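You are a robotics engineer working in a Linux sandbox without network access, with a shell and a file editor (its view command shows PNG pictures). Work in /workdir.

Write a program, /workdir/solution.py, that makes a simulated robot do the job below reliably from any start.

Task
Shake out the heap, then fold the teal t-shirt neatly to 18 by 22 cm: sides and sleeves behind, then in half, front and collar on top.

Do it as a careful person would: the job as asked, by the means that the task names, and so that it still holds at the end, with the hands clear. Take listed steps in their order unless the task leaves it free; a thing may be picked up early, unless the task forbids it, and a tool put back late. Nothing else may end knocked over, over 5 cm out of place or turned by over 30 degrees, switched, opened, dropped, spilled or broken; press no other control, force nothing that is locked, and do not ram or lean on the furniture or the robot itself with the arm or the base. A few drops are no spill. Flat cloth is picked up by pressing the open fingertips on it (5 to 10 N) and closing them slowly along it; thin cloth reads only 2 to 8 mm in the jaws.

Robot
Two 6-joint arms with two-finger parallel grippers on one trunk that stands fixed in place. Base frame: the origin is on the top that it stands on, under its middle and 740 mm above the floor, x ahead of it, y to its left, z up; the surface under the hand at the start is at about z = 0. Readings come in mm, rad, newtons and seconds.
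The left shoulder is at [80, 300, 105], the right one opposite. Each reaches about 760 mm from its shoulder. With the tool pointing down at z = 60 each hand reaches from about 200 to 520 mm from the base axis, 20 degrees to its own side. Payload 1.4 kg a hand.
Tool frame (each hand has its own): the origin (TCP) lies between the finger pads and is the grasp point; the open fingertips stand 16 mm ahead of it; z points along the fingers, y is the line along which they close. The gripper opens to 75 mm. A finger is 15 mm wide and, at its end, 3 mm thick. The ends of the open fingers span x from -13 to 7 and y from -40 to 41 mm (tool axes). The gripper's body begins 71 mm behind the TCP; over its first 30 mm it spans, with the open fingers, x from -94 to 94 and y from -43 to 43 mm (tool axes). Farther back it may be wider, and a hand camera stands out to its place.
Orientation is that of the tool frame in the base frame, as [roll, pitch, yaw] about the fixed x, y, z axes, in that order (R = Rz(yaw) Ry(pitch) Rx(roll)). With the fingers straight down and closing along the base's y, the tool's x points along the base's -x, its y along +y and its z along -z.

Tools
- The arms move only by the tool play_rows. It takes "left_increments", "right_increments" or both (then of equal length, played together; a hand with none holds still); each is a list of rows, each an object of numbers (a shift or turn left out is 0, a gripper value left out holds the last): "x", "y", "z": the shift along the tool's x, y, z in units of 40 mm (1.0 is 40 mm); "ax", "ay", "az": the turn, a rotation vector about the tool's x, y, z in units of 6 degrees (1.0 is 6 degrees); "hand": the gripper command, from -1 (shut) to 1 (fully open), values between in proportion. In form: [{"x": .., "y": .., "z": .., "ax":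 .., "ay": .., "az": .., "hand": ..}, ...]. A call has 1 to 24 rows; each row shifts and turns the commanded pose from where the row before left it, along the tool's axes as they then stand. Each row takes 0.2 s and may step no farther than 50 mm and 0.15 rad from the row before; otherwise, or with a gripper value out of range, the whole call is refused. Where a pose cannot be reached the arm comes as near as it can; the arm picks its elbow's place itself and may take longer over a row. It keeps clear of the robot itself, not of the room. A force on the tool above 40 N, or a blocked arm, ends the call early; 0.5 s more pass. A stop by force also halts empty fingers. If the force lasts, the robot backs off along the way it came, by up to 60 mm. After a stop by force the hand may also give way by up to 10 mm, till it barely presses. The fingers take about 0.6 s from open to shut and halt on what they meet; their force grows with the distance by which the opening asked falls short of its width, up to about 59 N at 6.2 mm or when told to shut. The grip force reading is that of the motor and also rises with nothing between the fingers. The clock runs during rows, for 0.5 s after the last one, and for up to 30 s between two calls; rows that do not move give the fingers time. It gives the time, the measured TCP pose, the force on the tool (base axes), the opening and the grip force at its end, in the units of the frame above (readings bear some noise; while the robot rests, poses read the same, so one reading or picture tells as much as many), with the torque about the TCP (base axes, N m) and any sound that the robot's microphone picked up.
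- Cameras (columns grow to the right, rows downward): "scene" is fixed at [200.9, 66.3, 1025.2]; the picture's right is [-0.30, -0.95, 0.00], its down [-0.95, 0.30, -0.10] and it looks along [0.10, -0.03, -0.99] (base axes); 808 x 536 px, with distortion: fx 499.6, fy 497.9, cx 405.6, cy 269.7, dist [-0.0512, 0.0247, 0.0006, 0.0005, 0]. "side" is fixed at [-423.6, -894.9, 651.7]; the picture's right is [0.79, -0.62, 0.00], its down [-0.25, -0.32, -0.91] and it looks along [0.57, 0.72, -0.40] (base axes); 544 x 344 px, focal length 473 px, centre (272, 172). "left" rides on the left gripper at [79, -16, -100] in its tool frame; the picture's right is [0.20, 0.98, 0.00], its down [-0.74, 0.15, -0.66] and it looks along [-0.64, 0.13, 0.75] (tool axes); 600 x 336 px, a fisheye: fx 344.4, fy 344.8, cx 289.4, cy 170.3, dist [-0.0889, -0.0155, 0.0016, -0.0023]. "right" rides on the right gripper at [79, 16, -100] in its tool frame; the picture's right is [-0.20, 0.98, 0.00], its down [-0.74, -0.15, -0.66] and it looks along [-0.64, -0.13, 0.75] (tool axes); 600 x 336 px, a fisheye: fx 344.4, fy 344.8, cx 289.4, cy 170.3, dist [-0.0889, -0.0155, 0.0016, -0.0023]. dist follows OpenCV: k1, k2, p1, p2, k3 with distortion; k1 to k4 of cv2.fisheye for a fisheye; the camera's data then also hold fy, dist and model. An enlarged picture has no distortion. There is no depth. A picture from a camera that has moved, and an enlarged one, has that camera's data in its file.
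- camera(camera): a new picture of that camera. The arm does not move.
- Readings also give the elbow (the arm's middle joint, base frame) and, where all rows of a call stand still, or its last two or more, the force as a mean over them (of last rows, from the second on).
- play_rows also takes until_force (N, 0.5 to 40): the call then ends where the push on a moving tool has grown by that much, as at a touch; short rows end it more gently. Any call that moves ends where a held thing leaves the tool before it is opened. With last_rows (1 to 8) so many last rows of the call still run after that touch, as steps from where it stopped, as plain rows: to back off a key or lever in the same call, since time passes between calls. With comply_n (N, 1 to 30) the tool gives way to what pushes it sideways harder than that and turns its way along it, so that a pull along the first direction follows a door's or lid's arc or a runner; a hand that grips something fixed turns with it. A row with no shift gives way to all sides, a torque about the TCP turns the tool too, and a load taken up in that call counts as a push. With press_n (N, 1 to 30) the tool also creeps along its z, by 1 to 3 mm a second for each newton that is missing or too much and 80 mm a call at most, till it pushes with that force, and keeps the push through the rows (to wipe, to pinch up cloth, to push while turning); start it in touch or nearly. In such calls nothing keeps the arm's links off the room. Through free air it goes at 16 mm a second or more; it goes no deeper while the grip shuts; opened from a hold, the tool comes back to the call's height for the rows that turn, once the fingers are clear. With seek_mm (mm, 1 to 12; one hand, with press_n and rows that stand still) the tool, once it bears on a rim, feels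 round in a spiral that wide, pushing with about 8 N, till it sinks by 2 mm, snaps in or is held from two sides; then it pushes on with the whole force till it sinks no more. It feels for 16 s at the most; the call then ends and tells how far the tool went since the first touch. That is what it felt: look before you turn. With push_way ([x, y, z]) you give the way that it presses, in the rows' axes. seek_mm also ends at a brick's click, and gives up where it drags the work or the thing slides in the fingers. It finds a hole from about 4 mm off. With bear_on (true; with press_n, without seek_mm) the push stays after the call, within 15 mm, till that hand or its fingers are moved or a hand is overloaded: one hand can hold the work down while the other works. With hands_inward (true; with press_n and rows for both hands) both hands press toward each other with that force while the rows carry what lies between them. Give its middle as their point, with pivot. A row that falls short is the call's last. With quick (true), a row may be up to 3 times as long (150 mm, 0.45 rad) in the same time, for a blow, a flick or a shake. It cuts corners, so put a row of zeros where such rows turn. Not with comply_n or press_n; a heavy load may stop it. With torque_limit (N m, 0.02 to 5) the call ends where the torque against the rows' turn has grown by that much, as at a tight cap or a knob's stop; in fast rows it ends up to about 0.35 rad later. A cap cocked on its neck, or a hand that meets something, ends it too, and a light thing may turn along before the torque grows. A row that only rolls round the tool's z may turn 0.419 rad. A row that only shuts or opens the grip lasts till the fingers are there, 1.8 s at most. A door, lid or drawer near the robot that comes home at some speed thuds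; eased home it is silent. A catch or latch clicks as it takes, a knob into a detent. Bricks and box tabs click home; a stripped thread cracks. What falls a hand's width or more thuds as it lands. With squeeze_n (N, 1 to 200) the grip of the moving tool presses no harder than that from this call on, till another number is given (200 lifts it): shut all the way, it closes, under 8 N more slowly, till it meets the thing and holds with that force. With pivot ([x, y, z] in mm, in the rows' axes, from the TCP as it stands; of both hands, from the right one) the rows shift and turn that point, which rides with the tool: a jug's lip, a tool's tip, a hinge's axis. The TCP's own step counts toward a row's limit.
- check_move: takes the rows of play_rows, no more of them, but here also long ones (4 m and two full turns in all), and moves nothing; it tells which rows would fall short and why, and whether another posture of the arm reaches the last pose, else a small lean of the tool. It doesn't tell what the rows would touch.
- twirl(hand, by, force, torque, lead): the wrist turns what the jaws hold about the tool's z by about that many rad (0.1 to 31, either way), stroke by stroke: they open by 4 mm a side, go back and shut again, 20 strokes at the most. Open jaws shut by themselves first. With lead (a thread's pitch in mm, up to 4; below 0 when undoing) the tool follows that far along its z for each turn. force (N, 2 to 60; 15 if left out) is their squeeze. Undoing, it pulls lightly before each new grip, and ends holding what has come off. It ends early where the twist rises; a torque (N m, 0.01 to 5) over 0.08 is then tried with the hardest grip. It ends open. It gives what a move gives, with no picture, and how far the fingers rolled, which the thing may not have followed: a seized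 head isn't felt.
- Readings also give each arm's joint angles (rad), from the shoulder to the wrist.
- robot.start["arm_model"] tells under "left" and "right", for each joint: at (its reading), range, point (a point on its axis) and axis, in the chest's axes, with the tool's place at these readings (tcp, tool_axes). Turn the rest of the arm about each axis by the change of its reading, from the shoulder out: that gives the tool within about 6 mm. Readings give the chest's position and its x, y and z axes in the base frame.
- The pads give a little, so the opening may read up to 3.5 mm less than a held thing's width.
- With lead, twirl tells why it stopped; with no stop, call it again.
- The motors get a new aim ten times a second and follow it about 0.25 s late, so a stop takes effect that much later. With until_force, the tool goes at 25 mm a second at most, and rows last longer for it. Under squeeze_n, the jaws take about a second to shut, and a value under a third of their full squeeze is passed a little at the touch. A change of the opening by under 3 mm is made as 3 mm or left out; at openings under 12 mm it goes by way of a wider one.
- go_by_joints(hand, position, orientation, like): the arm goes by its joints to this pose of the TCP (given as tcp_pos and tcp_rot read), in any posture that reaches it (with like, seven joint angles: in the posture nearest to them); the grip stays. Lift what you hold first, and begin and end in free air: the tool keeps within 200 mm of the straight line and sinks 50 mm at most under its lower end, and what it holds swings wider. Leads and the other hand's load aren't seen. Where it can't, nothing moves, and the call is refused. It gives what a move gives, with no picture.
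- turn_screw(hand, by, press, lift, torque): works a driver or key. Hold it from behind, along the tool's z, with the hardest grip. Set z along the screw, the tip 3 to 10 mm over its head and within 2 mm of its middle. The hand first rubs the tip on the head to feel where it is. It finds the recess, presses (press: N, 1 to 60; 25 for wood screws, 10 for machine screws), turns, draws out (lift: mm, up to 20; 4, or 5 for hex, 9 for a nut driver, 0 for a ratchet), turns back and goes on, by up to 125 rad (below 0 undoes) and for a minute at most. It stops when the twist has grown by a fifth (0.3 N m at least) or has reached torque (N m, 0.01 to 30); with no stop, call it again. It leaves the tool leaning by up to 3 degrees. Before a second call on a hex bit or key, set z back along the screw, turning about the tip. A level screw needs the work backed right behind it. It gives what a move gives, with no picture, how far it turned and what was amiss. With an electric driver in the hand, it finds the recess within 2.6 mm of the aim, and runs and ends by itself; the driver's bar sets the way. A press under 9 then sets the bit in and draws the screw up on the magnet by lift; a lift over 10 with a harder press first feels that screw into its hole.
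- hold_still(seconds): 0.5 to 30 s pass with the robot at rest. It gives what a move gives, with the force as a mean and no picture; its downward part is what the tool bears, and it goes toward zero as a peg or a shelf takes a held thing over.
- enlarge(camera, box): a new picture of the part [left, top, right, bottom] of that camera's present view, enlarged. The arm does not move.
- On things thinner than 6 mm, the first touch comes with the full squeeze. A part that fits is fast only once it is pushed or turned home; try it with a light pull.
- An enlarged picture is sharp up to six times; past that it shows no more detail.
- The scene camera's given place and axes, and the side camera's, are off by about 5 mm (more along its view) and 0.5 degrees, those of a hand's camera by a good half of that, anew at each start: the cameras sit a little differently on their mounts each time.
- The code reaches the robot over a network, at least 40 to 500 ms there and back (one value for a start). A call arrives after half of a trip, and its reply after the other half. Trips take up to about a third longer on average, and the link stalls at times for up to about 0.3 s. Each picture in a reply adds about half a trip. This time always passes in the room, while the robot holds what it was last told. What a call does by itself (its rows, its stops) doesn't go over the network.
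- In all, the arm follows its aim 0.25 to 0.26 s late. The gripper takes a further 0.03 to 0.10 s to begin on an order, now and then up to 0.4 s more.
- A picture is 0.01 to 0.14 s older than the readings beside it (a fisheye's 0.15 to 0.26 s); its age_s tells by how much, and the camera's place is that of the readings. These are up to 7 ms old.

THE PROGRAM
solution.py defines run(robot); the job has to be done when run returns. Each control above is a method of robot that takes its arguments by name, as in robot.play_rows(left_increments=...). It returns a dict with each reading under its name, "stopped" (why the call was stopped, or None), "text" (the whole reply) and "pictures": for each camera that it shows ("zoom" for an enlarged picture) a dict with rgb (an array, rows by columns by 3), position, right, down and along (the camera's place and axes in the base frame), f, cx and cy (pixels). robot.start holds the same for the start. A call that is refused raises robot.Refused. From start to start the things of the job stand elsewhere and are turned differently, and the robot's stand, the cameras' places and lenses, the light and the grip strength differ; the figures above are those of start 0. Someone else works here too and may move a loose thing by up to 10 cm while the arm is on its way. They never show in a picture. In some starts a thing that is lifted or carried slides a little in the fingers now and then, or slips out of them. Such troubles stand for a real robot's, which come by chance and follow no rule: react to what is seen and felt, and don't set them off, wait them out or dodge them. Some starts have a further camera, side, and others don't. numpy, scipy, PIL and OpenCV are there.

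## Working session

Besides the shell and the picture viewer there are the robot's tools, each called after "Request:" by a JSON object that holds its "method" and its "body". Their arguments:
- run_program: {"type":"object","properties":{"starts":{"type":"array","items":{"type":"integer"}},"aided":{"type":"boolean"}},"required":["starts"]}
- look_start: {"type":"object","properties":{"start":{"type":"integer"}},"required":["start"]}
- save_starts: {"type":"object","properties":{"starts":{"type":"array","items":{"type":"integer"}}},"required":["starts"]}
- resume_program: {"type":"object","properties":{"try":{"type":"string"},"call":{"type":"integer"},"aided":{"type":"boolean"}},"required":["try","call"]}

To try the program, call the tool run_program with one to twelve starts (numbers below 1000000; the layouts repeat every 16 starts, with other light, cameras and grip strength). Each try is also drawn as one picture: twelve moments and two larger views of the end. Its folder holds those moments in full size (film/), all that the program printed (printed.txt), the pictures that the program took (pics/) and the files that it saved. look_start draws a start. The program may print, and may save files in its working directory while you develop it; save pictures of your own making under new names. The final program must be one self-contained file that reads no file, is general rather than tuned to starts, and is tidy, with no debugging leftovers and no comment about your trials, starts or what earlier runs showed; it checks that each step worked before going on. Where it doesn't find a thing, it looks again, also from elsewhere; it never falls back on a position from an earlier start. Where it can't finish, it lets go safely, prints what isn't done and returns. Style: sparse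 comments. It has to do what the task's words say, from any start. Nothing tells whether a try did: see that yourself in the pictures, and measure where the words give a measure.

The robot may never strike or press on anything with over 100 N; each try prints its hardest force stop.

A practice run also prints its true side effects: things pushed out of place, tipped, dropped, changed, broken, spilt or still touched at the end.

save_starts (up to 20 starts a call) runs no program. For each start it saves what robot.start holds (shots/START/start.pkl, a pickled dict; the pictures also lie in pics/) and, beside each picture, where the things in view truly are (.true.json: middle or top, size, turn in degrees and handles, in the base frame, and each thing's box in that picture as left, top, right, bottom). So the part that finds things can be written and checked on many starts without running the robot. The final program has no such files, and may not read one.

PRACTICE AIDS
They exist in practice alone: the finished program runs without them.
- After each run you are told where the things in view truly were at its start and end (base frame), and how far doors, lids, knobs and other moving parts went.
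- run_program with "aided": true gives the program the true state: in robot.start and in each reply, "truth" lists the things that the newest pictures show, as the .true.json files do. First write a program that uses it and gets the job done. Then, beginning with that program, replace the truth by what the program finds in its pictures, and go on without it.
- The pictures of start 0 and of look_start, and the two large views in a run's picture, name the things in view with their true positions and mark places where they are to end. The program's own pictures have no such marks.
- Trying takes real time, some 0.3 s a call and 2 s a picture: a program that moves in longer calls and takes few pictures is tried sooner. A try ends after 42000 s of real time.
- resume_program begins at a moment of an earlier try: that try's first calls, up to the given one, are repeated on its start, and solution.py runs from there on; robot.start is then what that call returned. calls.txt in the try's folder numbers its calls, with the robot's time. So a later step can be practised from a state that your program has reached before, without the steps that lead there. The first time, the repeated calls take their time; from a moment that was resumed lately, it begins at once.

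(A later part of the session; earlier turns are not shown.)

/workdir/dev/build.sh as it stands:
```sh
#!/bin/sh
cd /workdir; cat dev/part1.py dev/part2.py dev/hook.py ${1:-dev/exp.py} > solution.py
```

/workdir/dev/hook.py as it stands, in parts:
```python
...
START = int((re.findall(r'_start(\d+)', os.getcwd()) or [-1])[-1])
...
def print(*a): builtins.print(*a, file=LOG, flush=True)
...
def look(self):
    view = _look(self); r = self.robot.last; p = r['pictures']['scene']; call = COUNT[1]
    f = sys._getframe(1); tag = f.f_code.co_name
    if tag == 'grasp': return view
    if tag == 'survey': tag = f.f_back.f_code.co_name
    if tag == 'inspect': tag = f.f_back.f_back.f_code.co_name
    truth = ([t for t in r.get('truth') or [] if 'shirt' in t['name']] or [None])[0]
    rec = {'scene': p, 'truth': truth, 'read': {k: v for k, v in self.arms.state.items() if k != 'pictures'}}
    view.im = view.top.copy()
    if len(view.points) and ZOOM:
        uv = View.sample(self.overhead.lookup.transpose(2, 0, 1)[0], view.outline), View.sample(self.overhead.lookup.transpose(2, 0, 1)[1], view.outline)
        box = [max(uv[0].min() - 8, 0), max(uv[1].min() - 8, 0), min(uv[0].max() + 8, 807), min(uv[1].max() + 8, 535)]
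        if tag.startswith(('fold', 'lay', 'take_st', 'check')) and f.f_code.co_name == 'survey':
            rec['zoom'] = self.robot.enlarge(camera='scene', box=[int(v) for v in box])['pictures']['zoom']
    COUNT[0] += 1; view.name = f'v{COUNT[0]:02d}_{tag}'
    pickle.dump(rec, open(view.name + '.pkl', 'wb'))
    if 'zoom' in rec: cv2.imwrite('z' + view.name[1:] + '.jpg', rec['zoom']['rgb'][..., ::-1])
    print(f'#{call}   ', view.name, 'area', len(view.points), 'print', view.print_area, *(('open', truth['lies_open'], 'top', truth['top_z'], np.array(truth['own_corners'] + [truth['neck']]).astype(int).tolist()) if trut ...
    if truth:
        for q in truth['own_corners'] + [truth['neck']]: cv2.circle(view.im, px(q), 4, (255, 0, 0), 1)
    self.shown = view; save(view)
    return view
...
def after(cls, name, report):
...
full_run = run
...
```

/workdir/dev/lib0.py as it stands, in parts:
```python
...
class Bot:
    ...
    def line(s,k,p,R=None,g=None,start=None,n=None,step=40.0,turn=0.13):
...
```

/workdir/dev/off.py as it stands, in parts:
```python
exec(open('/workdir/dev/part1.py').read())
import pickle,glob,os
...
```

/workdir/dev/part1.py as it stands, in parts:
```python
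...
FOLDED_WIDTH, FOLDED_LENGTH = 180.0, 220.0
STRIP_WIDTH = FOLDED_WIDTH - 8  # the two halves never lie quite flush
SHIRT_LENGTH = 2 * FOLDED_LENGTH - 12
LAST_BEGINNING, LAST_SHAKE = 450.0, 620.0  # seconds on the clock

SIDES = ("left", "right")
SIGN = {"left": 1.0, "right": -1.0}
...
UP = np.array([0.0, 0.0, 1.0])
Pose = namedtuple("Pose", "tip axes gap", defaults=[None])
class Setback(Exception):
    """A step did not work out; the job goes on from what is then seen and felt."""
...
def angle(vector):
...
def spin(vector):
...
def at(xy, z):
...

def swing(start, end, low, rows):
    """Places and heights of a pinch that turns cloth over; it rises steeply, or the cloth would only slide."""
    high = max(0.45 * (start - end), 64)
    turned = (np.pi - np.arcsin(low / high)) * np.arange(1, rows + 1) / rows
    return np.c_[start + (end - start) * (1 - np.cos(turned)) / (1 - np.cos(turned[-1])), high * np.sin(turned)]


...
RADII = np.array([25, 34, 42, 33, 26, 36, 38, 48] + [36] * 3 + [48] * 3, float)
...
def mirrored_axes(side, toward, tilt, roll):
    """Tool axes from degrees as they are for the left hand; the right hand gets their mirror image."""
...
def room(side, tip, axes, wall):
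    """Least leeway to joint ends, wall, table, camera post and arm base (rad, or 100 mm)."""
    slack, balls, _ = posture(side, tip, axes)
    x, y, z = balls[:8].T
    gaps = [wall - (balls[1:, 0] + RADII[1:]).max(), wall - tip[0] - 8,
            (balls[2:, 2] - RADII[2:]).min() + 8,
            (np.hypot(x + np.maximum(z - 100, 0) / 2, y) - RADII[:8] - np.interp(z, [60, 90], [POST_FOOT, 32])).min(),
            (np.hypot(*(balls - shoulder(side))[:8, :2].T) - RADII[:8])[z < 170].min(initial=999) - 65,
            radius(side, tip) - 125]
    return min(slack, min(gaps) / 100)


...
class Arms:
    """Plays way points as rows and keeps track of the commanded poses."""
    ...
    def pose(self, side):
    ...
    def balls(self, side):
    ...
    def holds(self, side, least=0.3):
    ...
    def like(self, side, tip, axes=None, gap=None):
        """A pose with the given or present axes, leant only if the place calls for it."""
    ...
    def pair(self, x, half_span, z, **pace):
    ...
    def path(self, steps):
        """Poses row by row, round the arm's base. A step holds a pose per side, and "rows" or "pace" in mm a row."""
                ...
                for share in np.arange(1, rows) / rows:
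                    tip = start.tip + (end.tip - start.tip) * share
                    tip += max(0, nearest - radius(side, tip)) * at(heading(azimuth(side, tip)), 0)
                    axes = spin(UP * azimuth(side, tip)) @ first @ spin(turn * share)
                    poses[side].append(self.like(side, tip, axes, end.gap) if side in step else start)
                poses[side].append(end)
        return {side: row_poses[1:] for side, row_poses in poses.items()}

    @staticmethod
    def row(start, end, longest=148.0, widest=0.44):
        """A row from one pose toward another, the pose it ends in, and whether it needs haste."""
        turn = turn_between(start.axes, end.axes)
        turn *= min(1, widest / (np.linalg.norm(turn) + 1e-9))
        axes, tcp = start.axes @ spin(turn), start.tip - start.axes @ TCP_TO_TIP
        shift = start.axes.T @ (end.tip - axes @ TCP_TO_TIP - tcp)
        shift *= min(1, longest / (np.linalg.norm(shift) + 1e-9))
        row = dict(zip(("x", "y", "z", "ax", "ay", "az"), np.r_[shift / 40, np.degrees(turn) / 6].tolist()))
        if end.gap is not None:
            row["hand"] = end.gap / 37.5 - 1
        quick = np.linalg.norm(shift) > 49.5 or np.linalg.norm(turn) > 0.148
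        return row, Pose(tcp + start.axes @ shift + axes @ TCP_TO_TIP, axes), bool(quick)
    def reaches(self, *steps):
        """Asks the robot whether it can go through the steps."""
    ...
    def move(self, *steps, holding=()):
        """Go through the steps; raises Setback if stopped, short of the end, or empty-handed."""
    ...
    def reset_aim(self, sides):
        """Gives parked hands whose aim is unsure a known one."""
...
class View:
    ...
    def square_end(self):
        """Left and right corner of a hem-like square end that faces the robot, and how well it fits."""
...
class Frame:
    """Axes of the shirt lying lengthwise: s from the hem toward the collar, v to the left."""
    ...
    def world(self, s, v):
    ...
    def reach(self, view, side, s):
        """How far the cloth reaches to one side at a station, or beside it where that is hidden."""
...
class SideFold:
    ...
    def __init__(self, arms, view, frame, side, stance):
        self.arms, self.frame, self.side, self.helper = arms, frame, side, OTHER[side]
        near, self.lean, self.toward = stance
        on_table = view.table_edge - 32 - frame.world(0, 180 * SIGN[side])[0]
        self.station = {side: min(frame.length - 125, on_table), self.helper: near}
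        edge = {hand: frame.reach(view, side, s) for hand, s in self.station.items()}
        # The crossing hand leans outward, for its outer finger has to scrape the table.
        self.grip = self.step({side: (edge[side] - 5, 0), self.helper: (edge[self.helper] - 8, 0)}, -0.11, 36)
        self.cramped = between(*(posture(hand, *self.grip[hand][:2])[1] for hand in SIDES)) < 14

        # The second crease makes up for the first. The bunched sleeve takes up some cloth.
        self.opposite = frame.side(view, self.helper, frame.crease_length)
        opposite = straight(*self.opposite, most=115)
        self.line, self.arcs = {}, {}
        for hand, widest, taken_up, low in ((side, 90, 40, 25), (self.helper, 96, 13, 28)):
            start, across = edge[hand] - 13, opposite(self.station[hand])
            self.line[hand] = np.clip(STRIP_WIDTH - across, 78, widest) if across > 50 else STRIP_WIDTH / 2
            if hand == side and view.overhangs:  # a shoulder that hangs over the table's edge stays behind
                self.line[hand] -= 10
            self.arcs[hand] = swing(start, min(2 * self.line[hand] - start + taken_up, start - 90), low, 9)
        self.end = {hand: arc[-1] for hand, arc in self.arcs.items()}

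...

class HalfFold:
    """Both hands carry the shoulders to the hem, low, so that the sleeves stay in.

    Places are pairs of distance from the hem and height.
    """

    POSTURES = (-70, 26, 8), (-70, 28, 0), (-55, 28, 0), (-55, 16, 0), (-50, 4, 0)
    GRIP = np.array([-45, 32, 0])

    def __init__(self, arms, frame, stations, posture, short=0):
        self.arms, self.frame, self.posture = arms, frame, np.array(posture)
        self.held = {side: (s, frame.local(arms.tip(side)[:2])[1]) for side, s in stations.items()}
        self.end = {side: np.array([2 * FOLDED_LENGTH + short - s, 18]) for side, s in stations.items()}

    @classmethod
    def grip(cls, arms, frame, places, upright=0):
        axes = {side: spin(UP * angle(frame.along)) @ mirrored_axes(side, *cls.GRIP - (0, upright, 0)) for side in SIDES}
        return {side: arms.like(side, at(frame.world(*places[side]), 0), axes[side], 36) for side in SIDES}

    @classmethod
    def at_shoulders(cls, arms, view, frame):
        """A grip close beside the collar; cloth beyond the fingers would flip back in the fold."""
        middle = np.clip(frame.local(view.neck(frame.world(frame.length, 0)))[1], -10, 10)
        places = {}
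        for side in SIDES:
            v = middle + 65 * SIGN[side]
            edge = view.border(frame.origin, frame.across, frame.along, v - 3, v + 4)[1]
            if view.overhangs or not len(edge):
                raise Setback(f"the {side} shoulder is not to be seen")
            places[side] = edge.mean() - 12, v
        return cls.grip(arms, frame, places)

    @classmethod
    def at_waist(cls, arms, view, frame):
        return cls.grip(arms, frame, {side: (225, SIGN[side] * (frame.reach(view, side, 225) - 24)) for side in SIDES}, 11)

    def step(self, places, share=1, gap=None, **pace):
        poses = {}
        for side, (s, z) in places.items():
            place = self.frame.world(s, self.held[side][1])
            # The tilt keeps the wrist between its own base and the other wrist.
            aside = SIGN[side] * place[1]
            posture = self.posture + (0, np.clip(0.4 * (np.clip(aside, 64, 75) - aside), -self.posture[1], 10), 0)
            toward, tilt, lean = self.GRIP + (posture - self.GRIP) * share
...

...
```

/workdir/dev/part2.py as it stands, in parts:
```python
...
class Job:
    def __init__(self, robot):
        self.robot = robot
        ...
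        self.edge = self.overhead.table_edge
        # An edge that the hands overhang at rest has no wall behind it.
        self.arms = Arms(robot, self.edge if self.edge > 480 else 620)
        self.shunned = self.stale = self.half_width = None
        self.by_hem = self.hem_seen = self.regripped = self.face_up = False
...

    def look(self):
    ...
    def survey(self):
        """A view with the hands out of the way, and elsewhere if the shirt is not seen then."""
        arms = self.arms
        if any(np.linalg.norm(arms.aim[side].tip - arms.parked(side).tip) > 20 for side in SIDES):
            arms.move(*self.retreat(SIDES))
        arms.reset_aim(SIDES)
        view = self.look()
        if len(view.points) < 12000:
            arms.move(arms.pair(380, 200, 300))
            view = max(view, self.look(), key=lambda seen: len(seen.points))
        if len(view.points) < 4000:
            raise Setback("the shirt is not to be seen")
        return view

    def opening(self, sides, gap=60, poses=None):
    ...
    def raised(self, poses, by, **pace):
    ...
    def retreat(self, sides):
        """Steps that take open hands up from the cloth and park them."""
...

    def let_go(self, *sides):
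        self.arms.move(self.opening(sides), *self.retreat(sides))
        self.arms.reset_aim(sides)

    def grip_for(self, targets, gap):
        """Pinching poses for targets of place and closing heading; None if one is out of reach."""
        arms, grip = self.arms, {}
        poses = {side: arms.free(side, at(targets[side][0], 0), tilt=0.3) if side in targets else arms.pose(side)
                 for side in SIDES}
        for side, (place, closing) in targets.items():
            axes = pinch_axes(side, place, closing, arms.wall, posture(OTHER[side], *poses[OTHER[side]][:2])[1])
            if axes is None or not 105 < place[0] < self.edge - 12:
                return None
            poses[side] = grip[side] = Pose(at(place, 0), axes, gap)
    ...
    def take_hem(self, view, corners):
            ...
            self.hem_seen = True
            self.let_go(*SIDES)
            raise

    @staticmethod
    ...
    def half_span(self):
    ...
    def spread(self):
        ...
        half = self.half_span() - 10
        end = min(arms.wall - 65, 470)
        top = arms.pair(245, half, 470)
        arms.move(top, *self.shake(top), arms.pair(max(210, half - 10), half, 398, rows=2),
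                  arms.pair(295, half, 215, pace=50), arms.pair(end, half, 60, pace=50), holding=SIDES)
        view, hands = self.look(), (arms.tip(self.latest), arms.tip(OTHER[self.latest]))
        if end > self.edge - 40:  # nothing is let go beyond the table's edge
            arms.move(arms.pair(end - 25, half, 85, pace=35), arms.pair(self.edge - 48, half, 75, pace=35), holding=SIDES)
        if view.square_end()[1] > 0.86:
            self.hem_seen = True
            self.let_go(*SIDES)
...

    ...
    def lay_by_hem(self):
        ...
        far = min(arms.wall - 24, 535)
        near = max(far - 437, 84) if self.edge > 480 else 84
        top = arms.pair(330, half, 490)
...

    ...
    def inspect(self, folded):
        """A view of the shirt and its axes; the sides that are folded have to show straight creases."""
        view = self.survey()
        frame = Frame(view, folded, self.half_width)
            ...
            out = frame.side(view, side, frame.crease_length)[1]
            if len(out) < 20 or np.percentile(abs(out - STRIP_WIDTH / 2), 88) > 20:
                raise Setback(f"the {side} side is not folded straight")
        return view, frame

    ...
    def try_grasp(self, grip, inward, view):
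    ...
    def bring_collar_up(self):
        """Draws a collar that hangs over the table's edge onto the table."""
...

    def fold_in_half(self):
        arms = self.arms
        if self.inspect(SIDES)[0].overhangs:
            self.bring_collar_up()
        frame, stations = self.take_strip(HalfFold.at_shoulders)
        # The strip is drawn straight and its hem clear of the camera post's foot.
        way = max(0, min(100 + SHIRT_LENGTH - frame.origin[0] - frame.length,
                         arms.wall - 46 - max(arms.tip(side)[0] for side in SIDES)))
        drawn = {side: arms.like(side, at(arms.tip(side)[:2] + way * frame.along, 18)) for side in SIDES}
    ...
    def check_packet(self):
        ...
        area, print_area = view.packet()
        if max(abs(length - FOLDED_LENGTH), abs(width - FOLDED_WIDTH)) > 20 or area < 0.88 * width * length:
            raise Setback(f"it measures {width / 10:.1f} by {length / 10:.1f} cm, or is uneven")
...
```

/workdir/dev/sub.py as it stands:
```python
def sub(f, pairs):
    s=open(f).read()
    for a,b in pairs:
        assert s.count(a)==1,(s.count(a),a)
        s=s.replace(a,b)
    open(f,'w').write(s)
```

View /tmp/a.png

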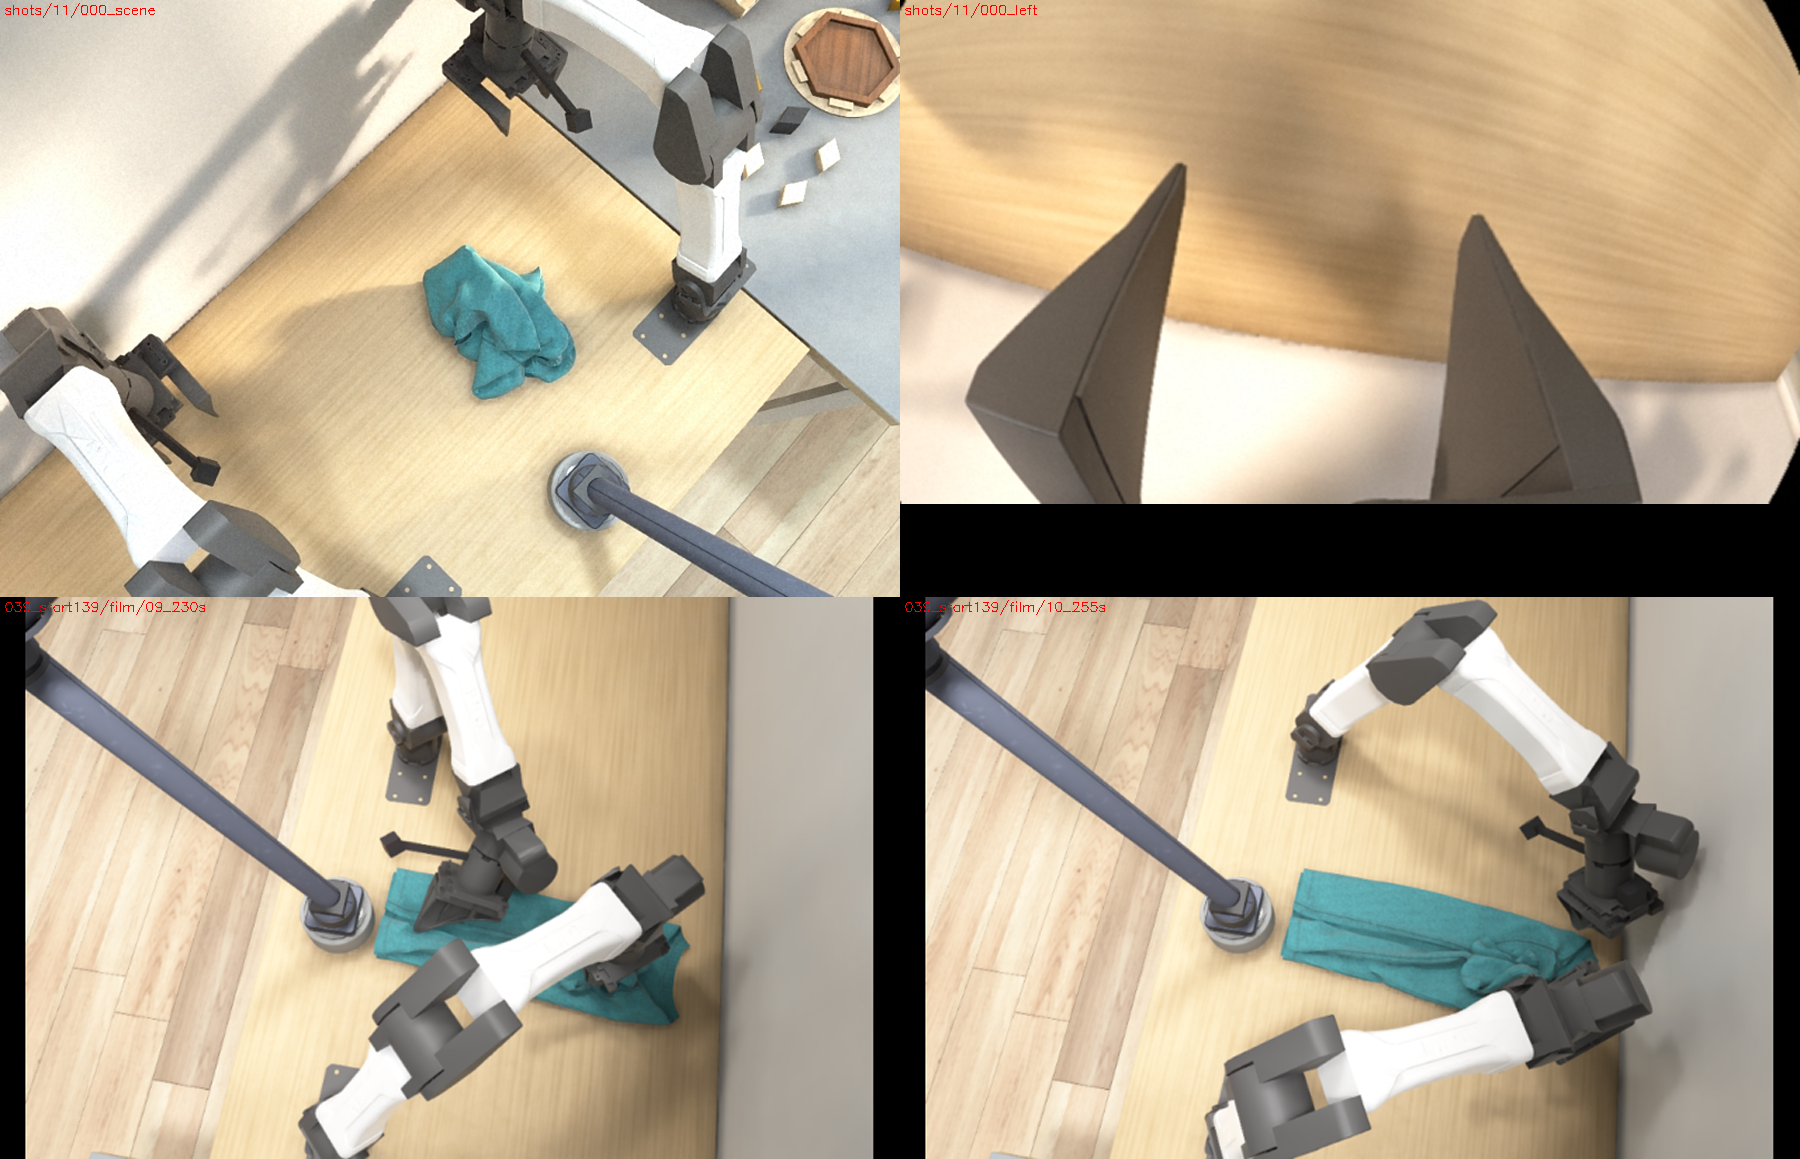

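```bash
cd /workdir && cat > /tmp/e1.py <<'EOF'
import sys; sys.path.insert(0,'dev')
from sub import sub
sub('dev/part1.py', [
("LAST_BEGINNING, LAST_SHAKE = 450.0, 620.0", "LAST_BEGINNING, LAST_SHAKE = 410.0, 540.0"),
('''def swing(start, end, low, rows):
    """Places and heights of a pinch that turns cloth over; it rises steeply, or the cloth would only slide."""
    high = max(0.45 * (start - end), 64)
''','''def swing(start, end, low, high, rows):
    """Places and heights of a pinch that turns cloth over; it rises steeply, or the cloth would only slide."""
    high = max(0.45 * (start - end), high)
'''),
("gaps = [wall - (balls[1:, 0] + RADII[1:]).max(), wall - tip[0] - 8,", "gaps = [wall - (balls[1:, 0] + RADII[1:]).max() - 12, wall - tip[0] - 8,"),
("((side, 90, 40, 25), (self.helper, 96, 13, 28))", "((side, 90, 42, 25), (self.helper, 96, 16, 28))"),
('''            if hand == side and view.overhangs:  # a shoulder that hangs over the table's edge stays behind
                self.line[hand] -= 10
''', ''),
("start - 90), low, 9)", "start - 88), low, 64, 9)"),
('''class HalfFold:
''','''class Tuck:
    """One hand turns in a sleeve, shoulder or hem corner that sticks out of the folded strip."""

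    def __init__(self, arms, view, frame, side):
        self.arms, self.frame, self.side = arms, frame, side
        s, out = frame.side(view, side, frame.length, 10)
        if len(s) < 20:
            raise Setback("the strip's edge is not to be seen")
        excess = (out - max(np.median(out), 84)) * ((s < 70) | (s > frame.length - 140))
        farthest = excess > excess.max() - 2
        self.needed, self.station, edge = excess.max() > 12, np.median(s[farthest]), out[farthest].mean()
        self.grip = self.step(edge - 5, 0, 36)
        self.arc = swing(edge - 13, edge - TRAVEL, 26, 44, 6)

    def step(self, v, z, gap=None, **pace):
        place = at(self.frame.world(self.station, v * SIGN[self.side]), z)
        axes = spin(UP * angle(self.frame.along)) @ mirrored_axes(self.side, -41, 12, 0)
        return {self.side: self.arms.like(self.side, place, axes, gap), **pace}

    def steps(self):
        v, z = self.arc[-1]
        return [*(self.step(*place) for place in self.arc), self.step(v, z, 28), self.step(v - 30, z + 4, pace=15),
                self.step(v, 100)]


class HalfFold:
'''),
('''    GRIP = np.array([-45, 32, 0])
''','''    GRIP, WAIST_GRIP = np.array([-39, 34, 0]), (-55, 28, 0)
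'''),
('''    @classmethod
    def grip(cls, arms, frame, places, upright=0):
        axes = {side: spin(UP * angle(frame.along)) @ mirrored_axes(side, *cls.GRIP - (0, upright, 0)) for side in SIDES}
        return {side: arms.like(side, at(frame.world(*places[side]), 0), axes[side], 36) for side in SIDES}
''','''    @staticmethod
    def grip(arms, frame, places, posture, z):
        axes = {side: spin(UP * angle(frame.along)) @ mirrored_axes(side, *posture) for side in SIDES}
        return {side: arms.like(side, at(frame.world(*places[side]), z), axes[side], 36) for side in SIDES}
'''),
("        return cls.grip(arms, frame, places)\n", "        return cls.grip(arms, frame, places, cls.GRIP, 0)\n"),
('''        return cls.grip(arms, frame, {side: (225, SIGN[side] * (frame.reach(view, side, 225) - 24)) for side in SIDES}, 11)
''','''        places = {side: (225, SIGN[side] * max(frame.reach(view, side, 225) - 22, 58)) for side in SIDES}
        return cls.grip(arms, frame, places, cls.WAIST_GRIP, 6)
'''),
('''            place = self.frame.world(s, self.held[side][1])
''','''            # Arms that draw back trail their aims toward each other, which would slacken the collar.
            place = self.frame.world(s, self.held[side][1] + 4 * SIGN[side] * share)
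'''),
("SHIRT_LENGTH = 2 * FOLDED_LENGTH - 12\n", "SHIRT_LENGTH = 2 * FOLDED_LENGTH - 12\nTRAVEL = 78\n"),
])
sub('dev/part2.py', [
('''        # An edge that the hands overhang at rest has no wall behind it.
        self.arms = Arms(robot, self.edge if self.edge > 480 else 620)
''','''        self.open_edge = self.edge < 480  # an edge that the hands overhang at rest has no wall behind it
        self.arms = Arms(robot, 620 if self.open_edge else self.edge)
'''),
('''            arms.move(*self.retreat(SIDES))
        arms.reset_aim(SIDES)
''','''            self.let_go(*SIDES)
        arms.reset_aim(SIDES)
'''),
('''    def let_go(self, *sides):
        self.arms.move(self.opening(sides), *self.retreat(sides))
        self.arms.reset_aim(sides)
''','''    def let_go(self, *sides):
        arms = self.arms
        try:
            arms.move(self.opening(sides), *self.retreat(sides))
        except Setback:
            # Hands that are in each other's way, or up against something, first back off toward their own bases.
            for side in sides:
                tip, axes, _ = arms.pose(side)
                with suppress(Setback):
                    arms.move({side: Pose(tip + [-15, 45 * SIGN[side], 50], axes, 60), "pace": 25})
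            arms.move(*self.retreat(sides))
        arms.reset_aim(sides)
'''),
("end = min(arms.wall - 65, 470)\n", "end = min(arms.wall - 65, self.edge + 24, 470)\n"),
("arms.pair(295, half, 215, pace=50), arms.pair(end, half, 60, pace=50), holding=SIDES)", "arms.pair(min(295, end - 165), half, 215, pace=50), arms.pair(end, half, 60, pace=50), holding=SIDES)"),
('''        if end > self.edge - 40:  # nothing is let go beyond the table's edge
            arms.move(arms.pair(end - 25, half, 85, pace=35), arms.pair(self.edge - 48, half, 75, pace=35), holding=SIDES)
        if view.square_end()[1] > 0.86:
''','''        if self.open_edge:  # nothing is let go beyond it
            arms.move(arms.pair(end - 25, half, 80, pace=35), arms.pair(self.edge - 55, half, 70, pace=35), holding=SIDES)
        if view.square_end()[1] > 0.82:
'''),
('''            view = self.look()
            target = min(''','''            view = self.look()
            if len(view.points) < 15000:
                raise Setback("too little of the shirt lies on the table")
            target = min('''),
("near = max(far - 437, 84) if self.edge > 480 else 84", "near = 84 if self.open_edge else max(far - 437, 84)"),
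('''        """A view of the shirt and its axes; the sides that are folded have to show straight creases."""
''','''        """A view of the shirt and its axes. Creases that lie badly call for a new beginning, while there is time."""
'''),
('''            if len(out) < 20 or np.percentile(abs(out - STRIP_WIDTH / 2), 88) > 20:
                raise Setback(f"the {side} side is not folded straight")
''','''            leeway = 22 if len(folded) == 1 else 14  # the second crease can still make up for the first
            astray = len(out) < 20 or np.percentile(abs(out - 84), 80) > leeway
            if astray and self.arms.state["clock"] < LAST_BEGINNING:
                raise Setback(f"the {side} side is not folded straight")
'''),
('''    def fold_in_half(self):
        arms = self.arms
        if self.inspect(SIDES)[0].overhangs:
            self.bring_collar_up()
''','''    def tuck_in(self, side):
        view = self.survey()
        frame = Frame(view, SIDES)
        tuck = Tuck(self.arms, view, frame, side)
        if (tuck.needed and self.arms.reaches(self.raised(tuck.grip, 60), tuck.grip, *tuck.steps())
                and self.try_grasp(tuck.grip, {side: -SIGN[side] * frame.across}, view)):
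            self.arms.move(*tuck.steps(), self.retreat([side])[1])

    def fold_in_half(self):
        arms = self.arms
        if self.inspect(SIDES)[0].overhangs:
            self.bring_collar_up()
        for side in SIDES:
            self.tuck_in(side)
'''),
("arms.wall - 46 - max(", "arms.wall - 62 - max("),
("area < 0.88 * width * length", "area < 0.925 * width * length"),
('''        arms = self.arms
        for _ in range(2):
            try:
                held = {side: arms.like(side, np.minimum(arms.aim[side].tip, [self.edge - 55, np.inf, 60]))
                        for side in SIDES if arms.holds(side)}
                if held:
                    arms.move(held)
                return self.let_go(*SIDES)
            except Setback:
                with suppress(Setback):
                    arms.move(self.opening(SIDES))
''','''        arms = self.arms
        held = [side for side in SIDES if arms.holds(side)]
        if held and self.open_edge:  # cloth that hangs over the edge would fall
            poses = [arms.pair(250, np.clip(self.half_span(), 110, 215), z) for z in (160, 520, 60)]
        else:
            poses = [{side: arms.like(side, np.minimum(arms.aim[side].tip, [self.edge - 75, np.inf, 60])) for side in SIDES}]
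        if held:
            with suppress(Setback):
                arms.move(*({side: pair[side] for side in held} for pair in poses))
        with suppress(Setback):
            self.let_go(*SIDES)
'''),
])
EOF
python3 /tmp/e1.py && cat dev/fake.py | head -80
```

```text
"""kinematic stand-in: catches coding errors and unreachable rows before a slow run"""
import sys,os,pickle,runpy,numpy as np,tempfile,json
sys.path.insert(0,'/workdir/dev')
from lib0 import ik,Rot
class Fake:
    class Refused(Exception): pass
    def __init__(s,no):
        s.start=pickle.load(open(f'/workdir/shots/{no}/start.pkl','rb')); s.tr=json.load(open(f'/workdir/shots/{no}/pics/000_scene.true.json'))['things']; s.start['truth']=s.tr
        s.p={k:np.array(s.start[k+'_tcp_pos']) for k in('left','right')}; s.R={k:Rot.from_euler('xyz',s.start[k+'_tcp_rot']).as_matrix() for k in s.p}; s.t=0; s.g={k:75 for k in s.p}
    def reply(s):
        r={'stopped':None,'text':'clock','clock':s.t,'pictures':{},'truth':s.tr}
        for k in s.p: r.update({k+'_tcp_pos':list(s.p[k]),k+'_tcp_rot':list(Rot.from_matrix(s.R[k]).as_euler('xyz')),k+'_force':[0,0,0],k+'_opening':s.g[k],k+'_finger_force':0,k+'_joint angles':[0]*7})
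        return r
    def play_rows(s,quick=False,**kw):
        for k in s.p:
            rows=kw.get(k+'_increments')
            if not rows: continue
            assert len(rows)<=24; n=len(rows)
            for row in rows:
                d=np.array([row.get(a,0) for a in 'xyz'])*40; w=np.radians(6)*np.array([row.get(a,0) for a in('ax','ay','az')])
                f=3 if quick else 1
                assert np.linalg.norm(d)<=50*f and np.linalg.norm(w)<=0.15*f,(d,w); assert abs(row.get('hand',0))<=1
                s.p[k]=s.p[k]+s.R[k]@d; s.R[k]=s.R[k]@Rot.from_rotvec(w).as_matrix()
                if 'hand' in row: s.g[k]=max(0 if os.environ.get('MISS')==k and 83<s.t<87 else 4,(row['hand']+1)*37.5)
                m,q,pt=ik(k,s.p[k],s.R[k])
                if m<0: print('   FAKE unreachable',k,np.round(s.p[k]),np.round(q,2),round(m,2))
        s.t+=0.2*n+0.7; return s.reply()
    def check_move(s,**kw):
        assert all(len(v)<=24 for v in kw.values() if isinstance(v,list)); return s.reply()
    def go_by_joints(s,hand,position,orientation,like): s.p[hand]=np.array(position); s.R[hand]=Rot.from_euler('xyz',orientation).as_matrix(); return s.reply()
    def hold_still(s,seconds): s.t+=seconds; return s.reply()
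    def camera(s,camera): r=s.reply(); r['pictures'][camera]=s.start['pictures'][camera]; s.t+=.3; return r
    def enlarge(s,camera,box): r=s.reply(); r['pictures']['zoom']=s.start['pictures'][camera]; s.t+=.3; return r
if __name__=='__main__':
    for no in map(int,sys.argv[1:]):
        d=f'/tmp/fake/x_start{no}'; os.makedirs(d,exist_ok=True); os.chdir(d)
        runpy.run_path('/workdir/solution.py')['run'](Fake(no%16))
```

```bash
cd /workdir && cat >> dev/hook.py <<'EOF'
after(Tuck, '__init__', lambda s, out, *a: print('   tuck', s.side, s.needed, round(s.station), s.arc[[0, -1]].round().tolist()))
EOF
sed -i "s/if tag.startswith(('fold', 'lay', 'take_st', 'check'))/if tag.startswith(('check',))/" dev/hook.py
cat > dev/exp.py <<'EOF'
def experiment(robot):
    global TRAVEL
    TRAVEL = 68 if (START // 16) % 2 else 88
    LIMIT[0] = 215
    full_run(robot)
EOF
sh dev/build.sh && f=runs/039_start140 && python3 dev/fake3.py 140 $f/v0*.pkl $f/v1[0-4]*.pkl $f/v14*.pkl $f/v14*.pkl $f/v1[5-7]*.pkl 2>&1 | cut -c1-220 | sed -n '/v14/,$p'
```

```text
#65    v14_fold_in_half area 69435 print 43 open 0.19 top 97.0 [[263, -207, 2], [292, -155, 1], [298, -94, 1], [322, -247, 1], [318, -172, 61]]
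frame [78.72 -4.75] [1.   0.02] 423.61039907065344
   side left [ 93. 100.  99.  82.  82.  82.  81.  81.  81.  82.  81.  83.  82.  83.  83.  81.]
   side right [85. 85. 82. 81. 82. 82. 83. 81. 82. 81. 80. 80. 84. 85. 85. 86.]
#66    v15_tuck_in area 69435 print 43 open 0.19 top 97.0 [[263, -207, 2], [292, -155, 1], [298, -94, 1], [322, -247, 1], [318, -172, 61]]
frame [78.72 -4.75] [1.   0.02] 423.61039907065344
   side left [ 93. 100.  99.  82.  82.  82.  81.  81.  81.  82.  81.  83.  82.  83.  83.  81.]
   side right [85. 85. 82. 81. 82. 82. 83. 81. 82. 81. 80. 80. 84. 85. 85. 86.]
   tuck left True 61 [[87.0, 18.0], [15.0, 26.0]]
    pinch left [138.11  94.63] closing 50 fingers [ 0.16 -0.13 -0.98]
#68 [105.9|2] grasp l [138  95  60] e[0 0 0] F[0 0 0] o36.0 f0 t0
#70 [107.5|2] grasp l [138  95   2] e[0 0 9] F[0 0 0] o36.0 f0 t0
#71 [108.6|2] grasp l [138  95   2] e[ 0  0 19] F[0 0 0] o4 f0 t0
#72 [113.1|2] tuck_in l [290 410 165] e[0 0 0] F[0 0 0] o75.0 f0 t0
#73    v16_tuck_in area 69435 print 43 open 0.19 top 97.0 [[263, -207, 2], [292, -155, 1], [298, -94, 1], [322, -247, 1], [318, -172, 61]]
frame [78.72 -4.75] [1.   0.02] 423.61039907065344
   side left [ 93. 100.  99.  82.  82.  82.  81.  81.  81.  82.  81.  83.  82.  83.  83.  81.]
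   side right [85. 85. 82. 81. 82. 82. 83. 81. 82. 81. 80. 80. 84. 85. 85. 86.]
   tuck right False 346 [[69.0, 18.0], [-3.0, 26.0]]
#74    v17_take_strip area 69425 print 44 open 0.19 top 97.0 [[263, -207, 2], [292, -155, 1], [298, -94, 1], [322, -247, 1], [318, -172, 61]]
frame [78.72 -4.71] [1.   0.02] 423.6101518072545
   side left [ 93. 100.  99.  82.  82.  82.  81.  81.  81.  82.  81.  83.  82.  83.  82.  81.]
   side right [85. 85. 82. 81. 82. 82. 83. 81. 82. 81. 80. 80. 84. 85. 85. 86.]
    pinch left [481.46  77.36] closing 52 fingers [ 0.44 -0.34 -0.83]
    pinch right [482.05 -52.66] closing 130 fingers [ 0.43  0.36 -0.83]
#75 [115.6|2] grasp l [481  77  60] e[0 0 0] F[0 0 0] o36.0 f0 t0 | r [482 -53  60] e[0 0 0] F[0 0 0] o36.0 f0 t-0
#77 [117.2|2] grasp l [481  77   2] e[0 0 9] F[0 0 0] o36.0 f0 t0 | r [482 -53   2] e[0 0 9] F[0 0 0] o36.0 f0 t-0
#78 [118.3|2] grasp l [481  77   2] e[ 0  0 19] F[0 0 0] o4 f0 t0 | r [482 -53   2] e[ 0  0 19] F[0 0 0] o4 f0 t-0
#79 [120.6|2] fold_in_half l [507  78  92] e[0 0 0] F[0 0 0] o4 f0 t0 | r [508 -52  92] e[0 0 0] F[0 0 0] o4 f0 t-0
#80    v18_fold_in_half area 72374 print 22 open 0.19 top 97.0 [[263, -207, 2], [292, -155, 1], [298, -94, 1], [322, -247, 1], [318, -172, 61]]
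frame [133.3  -24.12] [1.   0.05] 428.0
   side left [ 90.  98. 105.  82.  82.  82.  81.  81.  81.  81.  80.  83.  83.  86.  89.  96.]
   side right [81. 82. 81. 82. 84. 85. 85. 84. 84. 83. 81. 81. 81. 81. 82. 81.]
   halffold ((-70, 26, 8), -10) {'left': array([409.,  82.]), 'right': array([407., -48.])}
#82 [124.8|2] fold_in_half l [150  63  18] e[0 0 0] F[0 0 0] o4 f0 t8 | r [159 -75  18] e[0 0 0] F[0 0 0] o4 f0 t-8
#83 [125.7|2] withdraw l [150  63  18] e[0 0 0] F[0 0 0] o22.0 f0 t8 | r [159 -75  18] e[0 0 0] F[0 0 0] o22.0 f0 t-8
#84 [126.8|2] withdraw l [128  62  15] e[0 0 0] F[0 0 0] o22.0 f0 t8 | r [137 -76  15] e[0 0 0] F[0 0 0] o22.0 f0 t-8
#85 [128.3|2] withdraw l [130  84  85] e[0 0 0] F[0 0 0] o22.0 f0 t-0 | r [139 -98  85] e[0 0 0] F[0 0 0] o22.0 f0 t-0
#86 [129.8|2] withdraw l [230 220 120] e[0 0 0] F[0 0 0] o22.0 f0 t0 | r [ 230 -220  120] e[0 0 0] F[0 0 0] o22.0 f0 t-0
#87 [131.7|2] let_go l [290 410 165] e[0 0 0] F[0 0 0] o75.0 f0 t-0 | r [ 290 -410  165] e[0 0 0] F[0 0 0] o75.0 f0 t0
#88    v19_check_packet area 30068 print 1882 open 0.19 top 97.0 [[263, -207, 2], [292, -155, 1], [298, -94, 1], [322, -247, 1], [318, -172, 61]]
folded 195.0878448486328 208.89187622070312 0.9182066110548975 5952 101.0
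setback: it measures 19.5 by 20.9 cm, or is uneven
#90 [133.6|2] let_go l [290 410 165] e[0 0 0] F[0 0 0] o75.0 f0 t-0 | r [ 290 -410  165] e[0 0 0] F[0 0 0] o75.0 f0 t-0
#91    v20_take_hold area 30068 print 1882 open 0.19 top 97.0 [[263, -207, 2], [292, -155, 1], [298, -94, 1], [322, -247, 1], [318, -172, 61]]
fit 0.6200204 0
    pinch left [296.08  36.42] closing 112 fingers [ 0.  0. -1.]
#92 [135.8|3] grasp l [296  36  85] e[0 0 0] F[0 0 0] o50.0 f0 t-0
#94 [137.6|3] grasp l [296  36   2] e[0 0 9] F[0 0 0] o50.0 f0 t-0
#95 [138.7|3] grasp l [296  36   2] e[ 0  0 19] F[0 0 0] o4 f0 t-0
#96 [143.4|3] take_tail l [ 260 -200  540] e[0 0 0] F[0 0 0] o4 f0 t-0
#97 [146.7|3] take_tail l [280 310  95] e[0 0 0] F[0 0 0] o4 f0 t0
#98    v21_take_tail area 30068 print 1882 open 0.19 top 97.0 [[263, -207, 2], [292, -155, 1], [298, -94, 1], [322, -247, 1], [318, -172, 61]]
    pinch right [118.82 -85.19] closing 131 fingers [ 0.  0. -1.]
#99 [148.9|3] grasp r [119 -85  85] e[0 0 0] F[0 0 0] o40.0 f0 t0
#100 [150.4|3] grasp r [119 -85   2] e[0 0 9] F[0 0 0] o40.0 f0 t0
#101 [151.5|3] grasp r [119 -85   2] e[ 0  0 19] F[0 0 0] o4 f0 t0
#102 [153.0|3] let_go l [290 410 165] e[0 0 0] F[0 0 0] o75.0 f0 t0
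#103 [157.1|3] take_tail r [260 200 540] e[0 0 0] F[0 0 0] o4 f0 t0
#104 [160.4|3] take_tail r [ 280 -310   95] e[0 0 0] F[0 0 0] o4 f0 t0
#105    v22_take_tail area 30068 print 1882 open 0.19 top 97.0 [[263, -207, 2], [292, -155, 1], [298, -94, 1], [322, -247, 1], [318, -172, 61]]
    pinch left [159.61  59.28] closing -9 fingers [-0. -0. -1.]
#106 [163.4|3] grasp l [160  59  85] e[0 0 0] F[0 0 0] o40.0 f0 t0
#107 [164.9|3] grasp l [160  59   2] e[0 0 9] F[0 0 0] o40.0 f0 t0
#108 [166.0|3] grasp l [160  59   2] e[ 0  0 19] F[0 0 0] o4 f0 t0
#109 [168.9|3] spread l [245 208 470] e[0 0 0] F[0 0 0] o4 f0 t-0 | r [ 245 -208  470] e[0 0 0] F[0 0 0] o4 f0 t0
#110 [169.8|3] spread l [245 224 470] e[0 0 0] F[0 0 0] o4 f0 t-0 | r [ 245 -224  470] e[0 0 0] F[0 0 0] o4 f0 t0
#111 [170.7|3] spread l [245 240 470] e[0 0 0] F[0 0 0] o4 f0 t-0 | r [ 245 -240  470] e[0 0 0] F[0 0 0] o4 f0 t0
#112 [171.6|3] spread l [245 256 470] e[0 0 0] F[0 0 0] o4 f0 t-0 | r [ 245 -256  470] e[0 0 0] F[0 0 0] o4 f0 t0
#113 [175.7|3] spread l [470 246  60] e[0 0 0] F[0 0 0] o4 f0 t0 | r [ 470 -246   60] e[0 0 0] F[0 0 0] o4 f0 t-0
#114    v23_spread area 30068 print 1882 open 0.19 top 97.0 [[263, -207, 2], [292, -155, 1], [298, -94, 1], [322, -247, 1], [318, -172, 61]]
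fit 0.6200204 0
#115 [178.1|3] let_go l [290 410 165] e[0 0 0] F[0 0 0] o75.0 f0 t0
#116 [182.4|3] take_tail r [260 200 540] e[0 0 0] F[0 0 0] o4 f0 t-0
#117 [185.7|3] take_tail r [ 280 -310   95] e[0 0 0] F[0 0 0] o4 f0 t0
#118    v24_take_tail area 30068 print 1882 open 0.19 top 97.0 [[263, -207, 2], [292, -155, 1], [298, -94, 1], [322, -247, 1], [318, -172, 61]]
    pinch left [159.61  59.28] closing -9 fingers [-0. -0. -1.]
#119 [188.7|3] grasp l [160  59  85] e[0 0 0] F[0 0 0] o40.0 f0 t0
#120 [190.2|3] grasp l [160  59   2] e[0 0 9] F[0 0 0] o40.0 f0 t0
#121 [191.3|3] grasp l [160  59   2] e[ 0  0 19] F[0 0 0] o4 f0 t0
#122 [192.8|3] let_go r [ 290 -410  165] e[0 0 0] F[0 0 0] o75.0 f0 t0
#123 [196.9|3] take_tail l [ 260 -200  540] e[0 0 0] F[0 0 0] o4 f0 t-0
#124 [200.2|3] take_tail l [280 310  95] e[0 0 0] F[0 0 0] o4 f0 t0
#125    v25_take_tail area 30068 print 1882 open 0.19 top 97.0 [[263, -207, 2], [292, -155, 1], [298, -94, 1], [322, -247, 1], [318, -172, 61]]
    pinch right [118.82 -85.19] closing 131 fingers [ 0.  0. -1.]
#126 [202.4|4] grasp r [119 -85  85] e[0 0 0] F[0 0 0] o40.0 f0 t-0
#127 [203.9|4] grasp r [119 -85   2] e[0 0 9] F[0 0 0] o40.0 f0 t0
#128 [205.0|4] grasp r [119 -85   2] e[ 0  0 19] F[0 0 0] o4 f0 t0
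#129 [207.7|4] spread l [245 215 470] e[0 0 0] F[0 0 0] o4 f0 t0 | r [ 245 -215  470] e[0 0 0] F[0 0 0] o4 f0 t0
#130 [208.6|4] spread l [245 231 470] e[0 0 0] F[0 0 0] o4 f0 t-0 | r [ 245 -231  470] e[0 0 0] F[0 0 0] o4 f0 t0
#131 [209.5|4] spread l [245 247 470] e[0 0 0] F[0 0 0] o4 f0 t0 | r [ 245 -247  470] e[0 0 0] F[0 0 0] o4 f0 t0
#132 [213.6|4] spread l [470 237  60] e[0 0 0] F[0 0 0] o4 f0 t0 | r [ 470 -237   60] e[0 0 0] F[0 0 0] o4 f0 t0
#133    v26_spread area 30068 print 1882 open 0.19 top 97.0 [[263, -207, 2], [292, -155, 1], [298, -94, 1], [322, -247, 1], [318, -172, 61]]
fit 0.62002033 0
#134 [215.8|4] let_go r [ 290 -410  165] e[0 0 0] F[0 0 0] o75.0 f0 t0
Traceback (most recent call last):
  File "/workdir/solution.py", line 1236, in run
    try: experiment(Spy(robot))
         ~~~~~~~~~~^^^^^^^^^^^^
  File "/workdir/solution.py", line 1243, in experiment
    full_run(robot)
    ~~~~~~~~^^^^^^^
  File "/workdir/solution.py", line 1129, in run
    stage()
    ~~~~~^^
  File "/workdir/solution.py", line 830, in shake_out
    self.take_tail(holding[0])
    ~~~~~~~~~~~~~~^^^^^^^^^^^^
  File "/workdir/solution.py", line 888, in take_tail
    arms.move(to(max(x, 200), 0.8 * y, max(z, 170)), to(260, -40 * sign, 380), top, *self.shake(top),
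    ~~~~~~~~~^^^^^^^^^^^^^^^^^^^^^^^^^^^^^^^^^^^^^^^^^^^^^^^^^^^^^^^^^^^^^^^^^^^^^^^^^^^^^^^^^^^^^^^^
  File "/workdir/solution.py", line 1156, in move
    if self.state['clock'] > LIMIT[0]: raise Timeout()
                                       ^^^^^^^^^^^^^^^
<run_path>.Timeout
```

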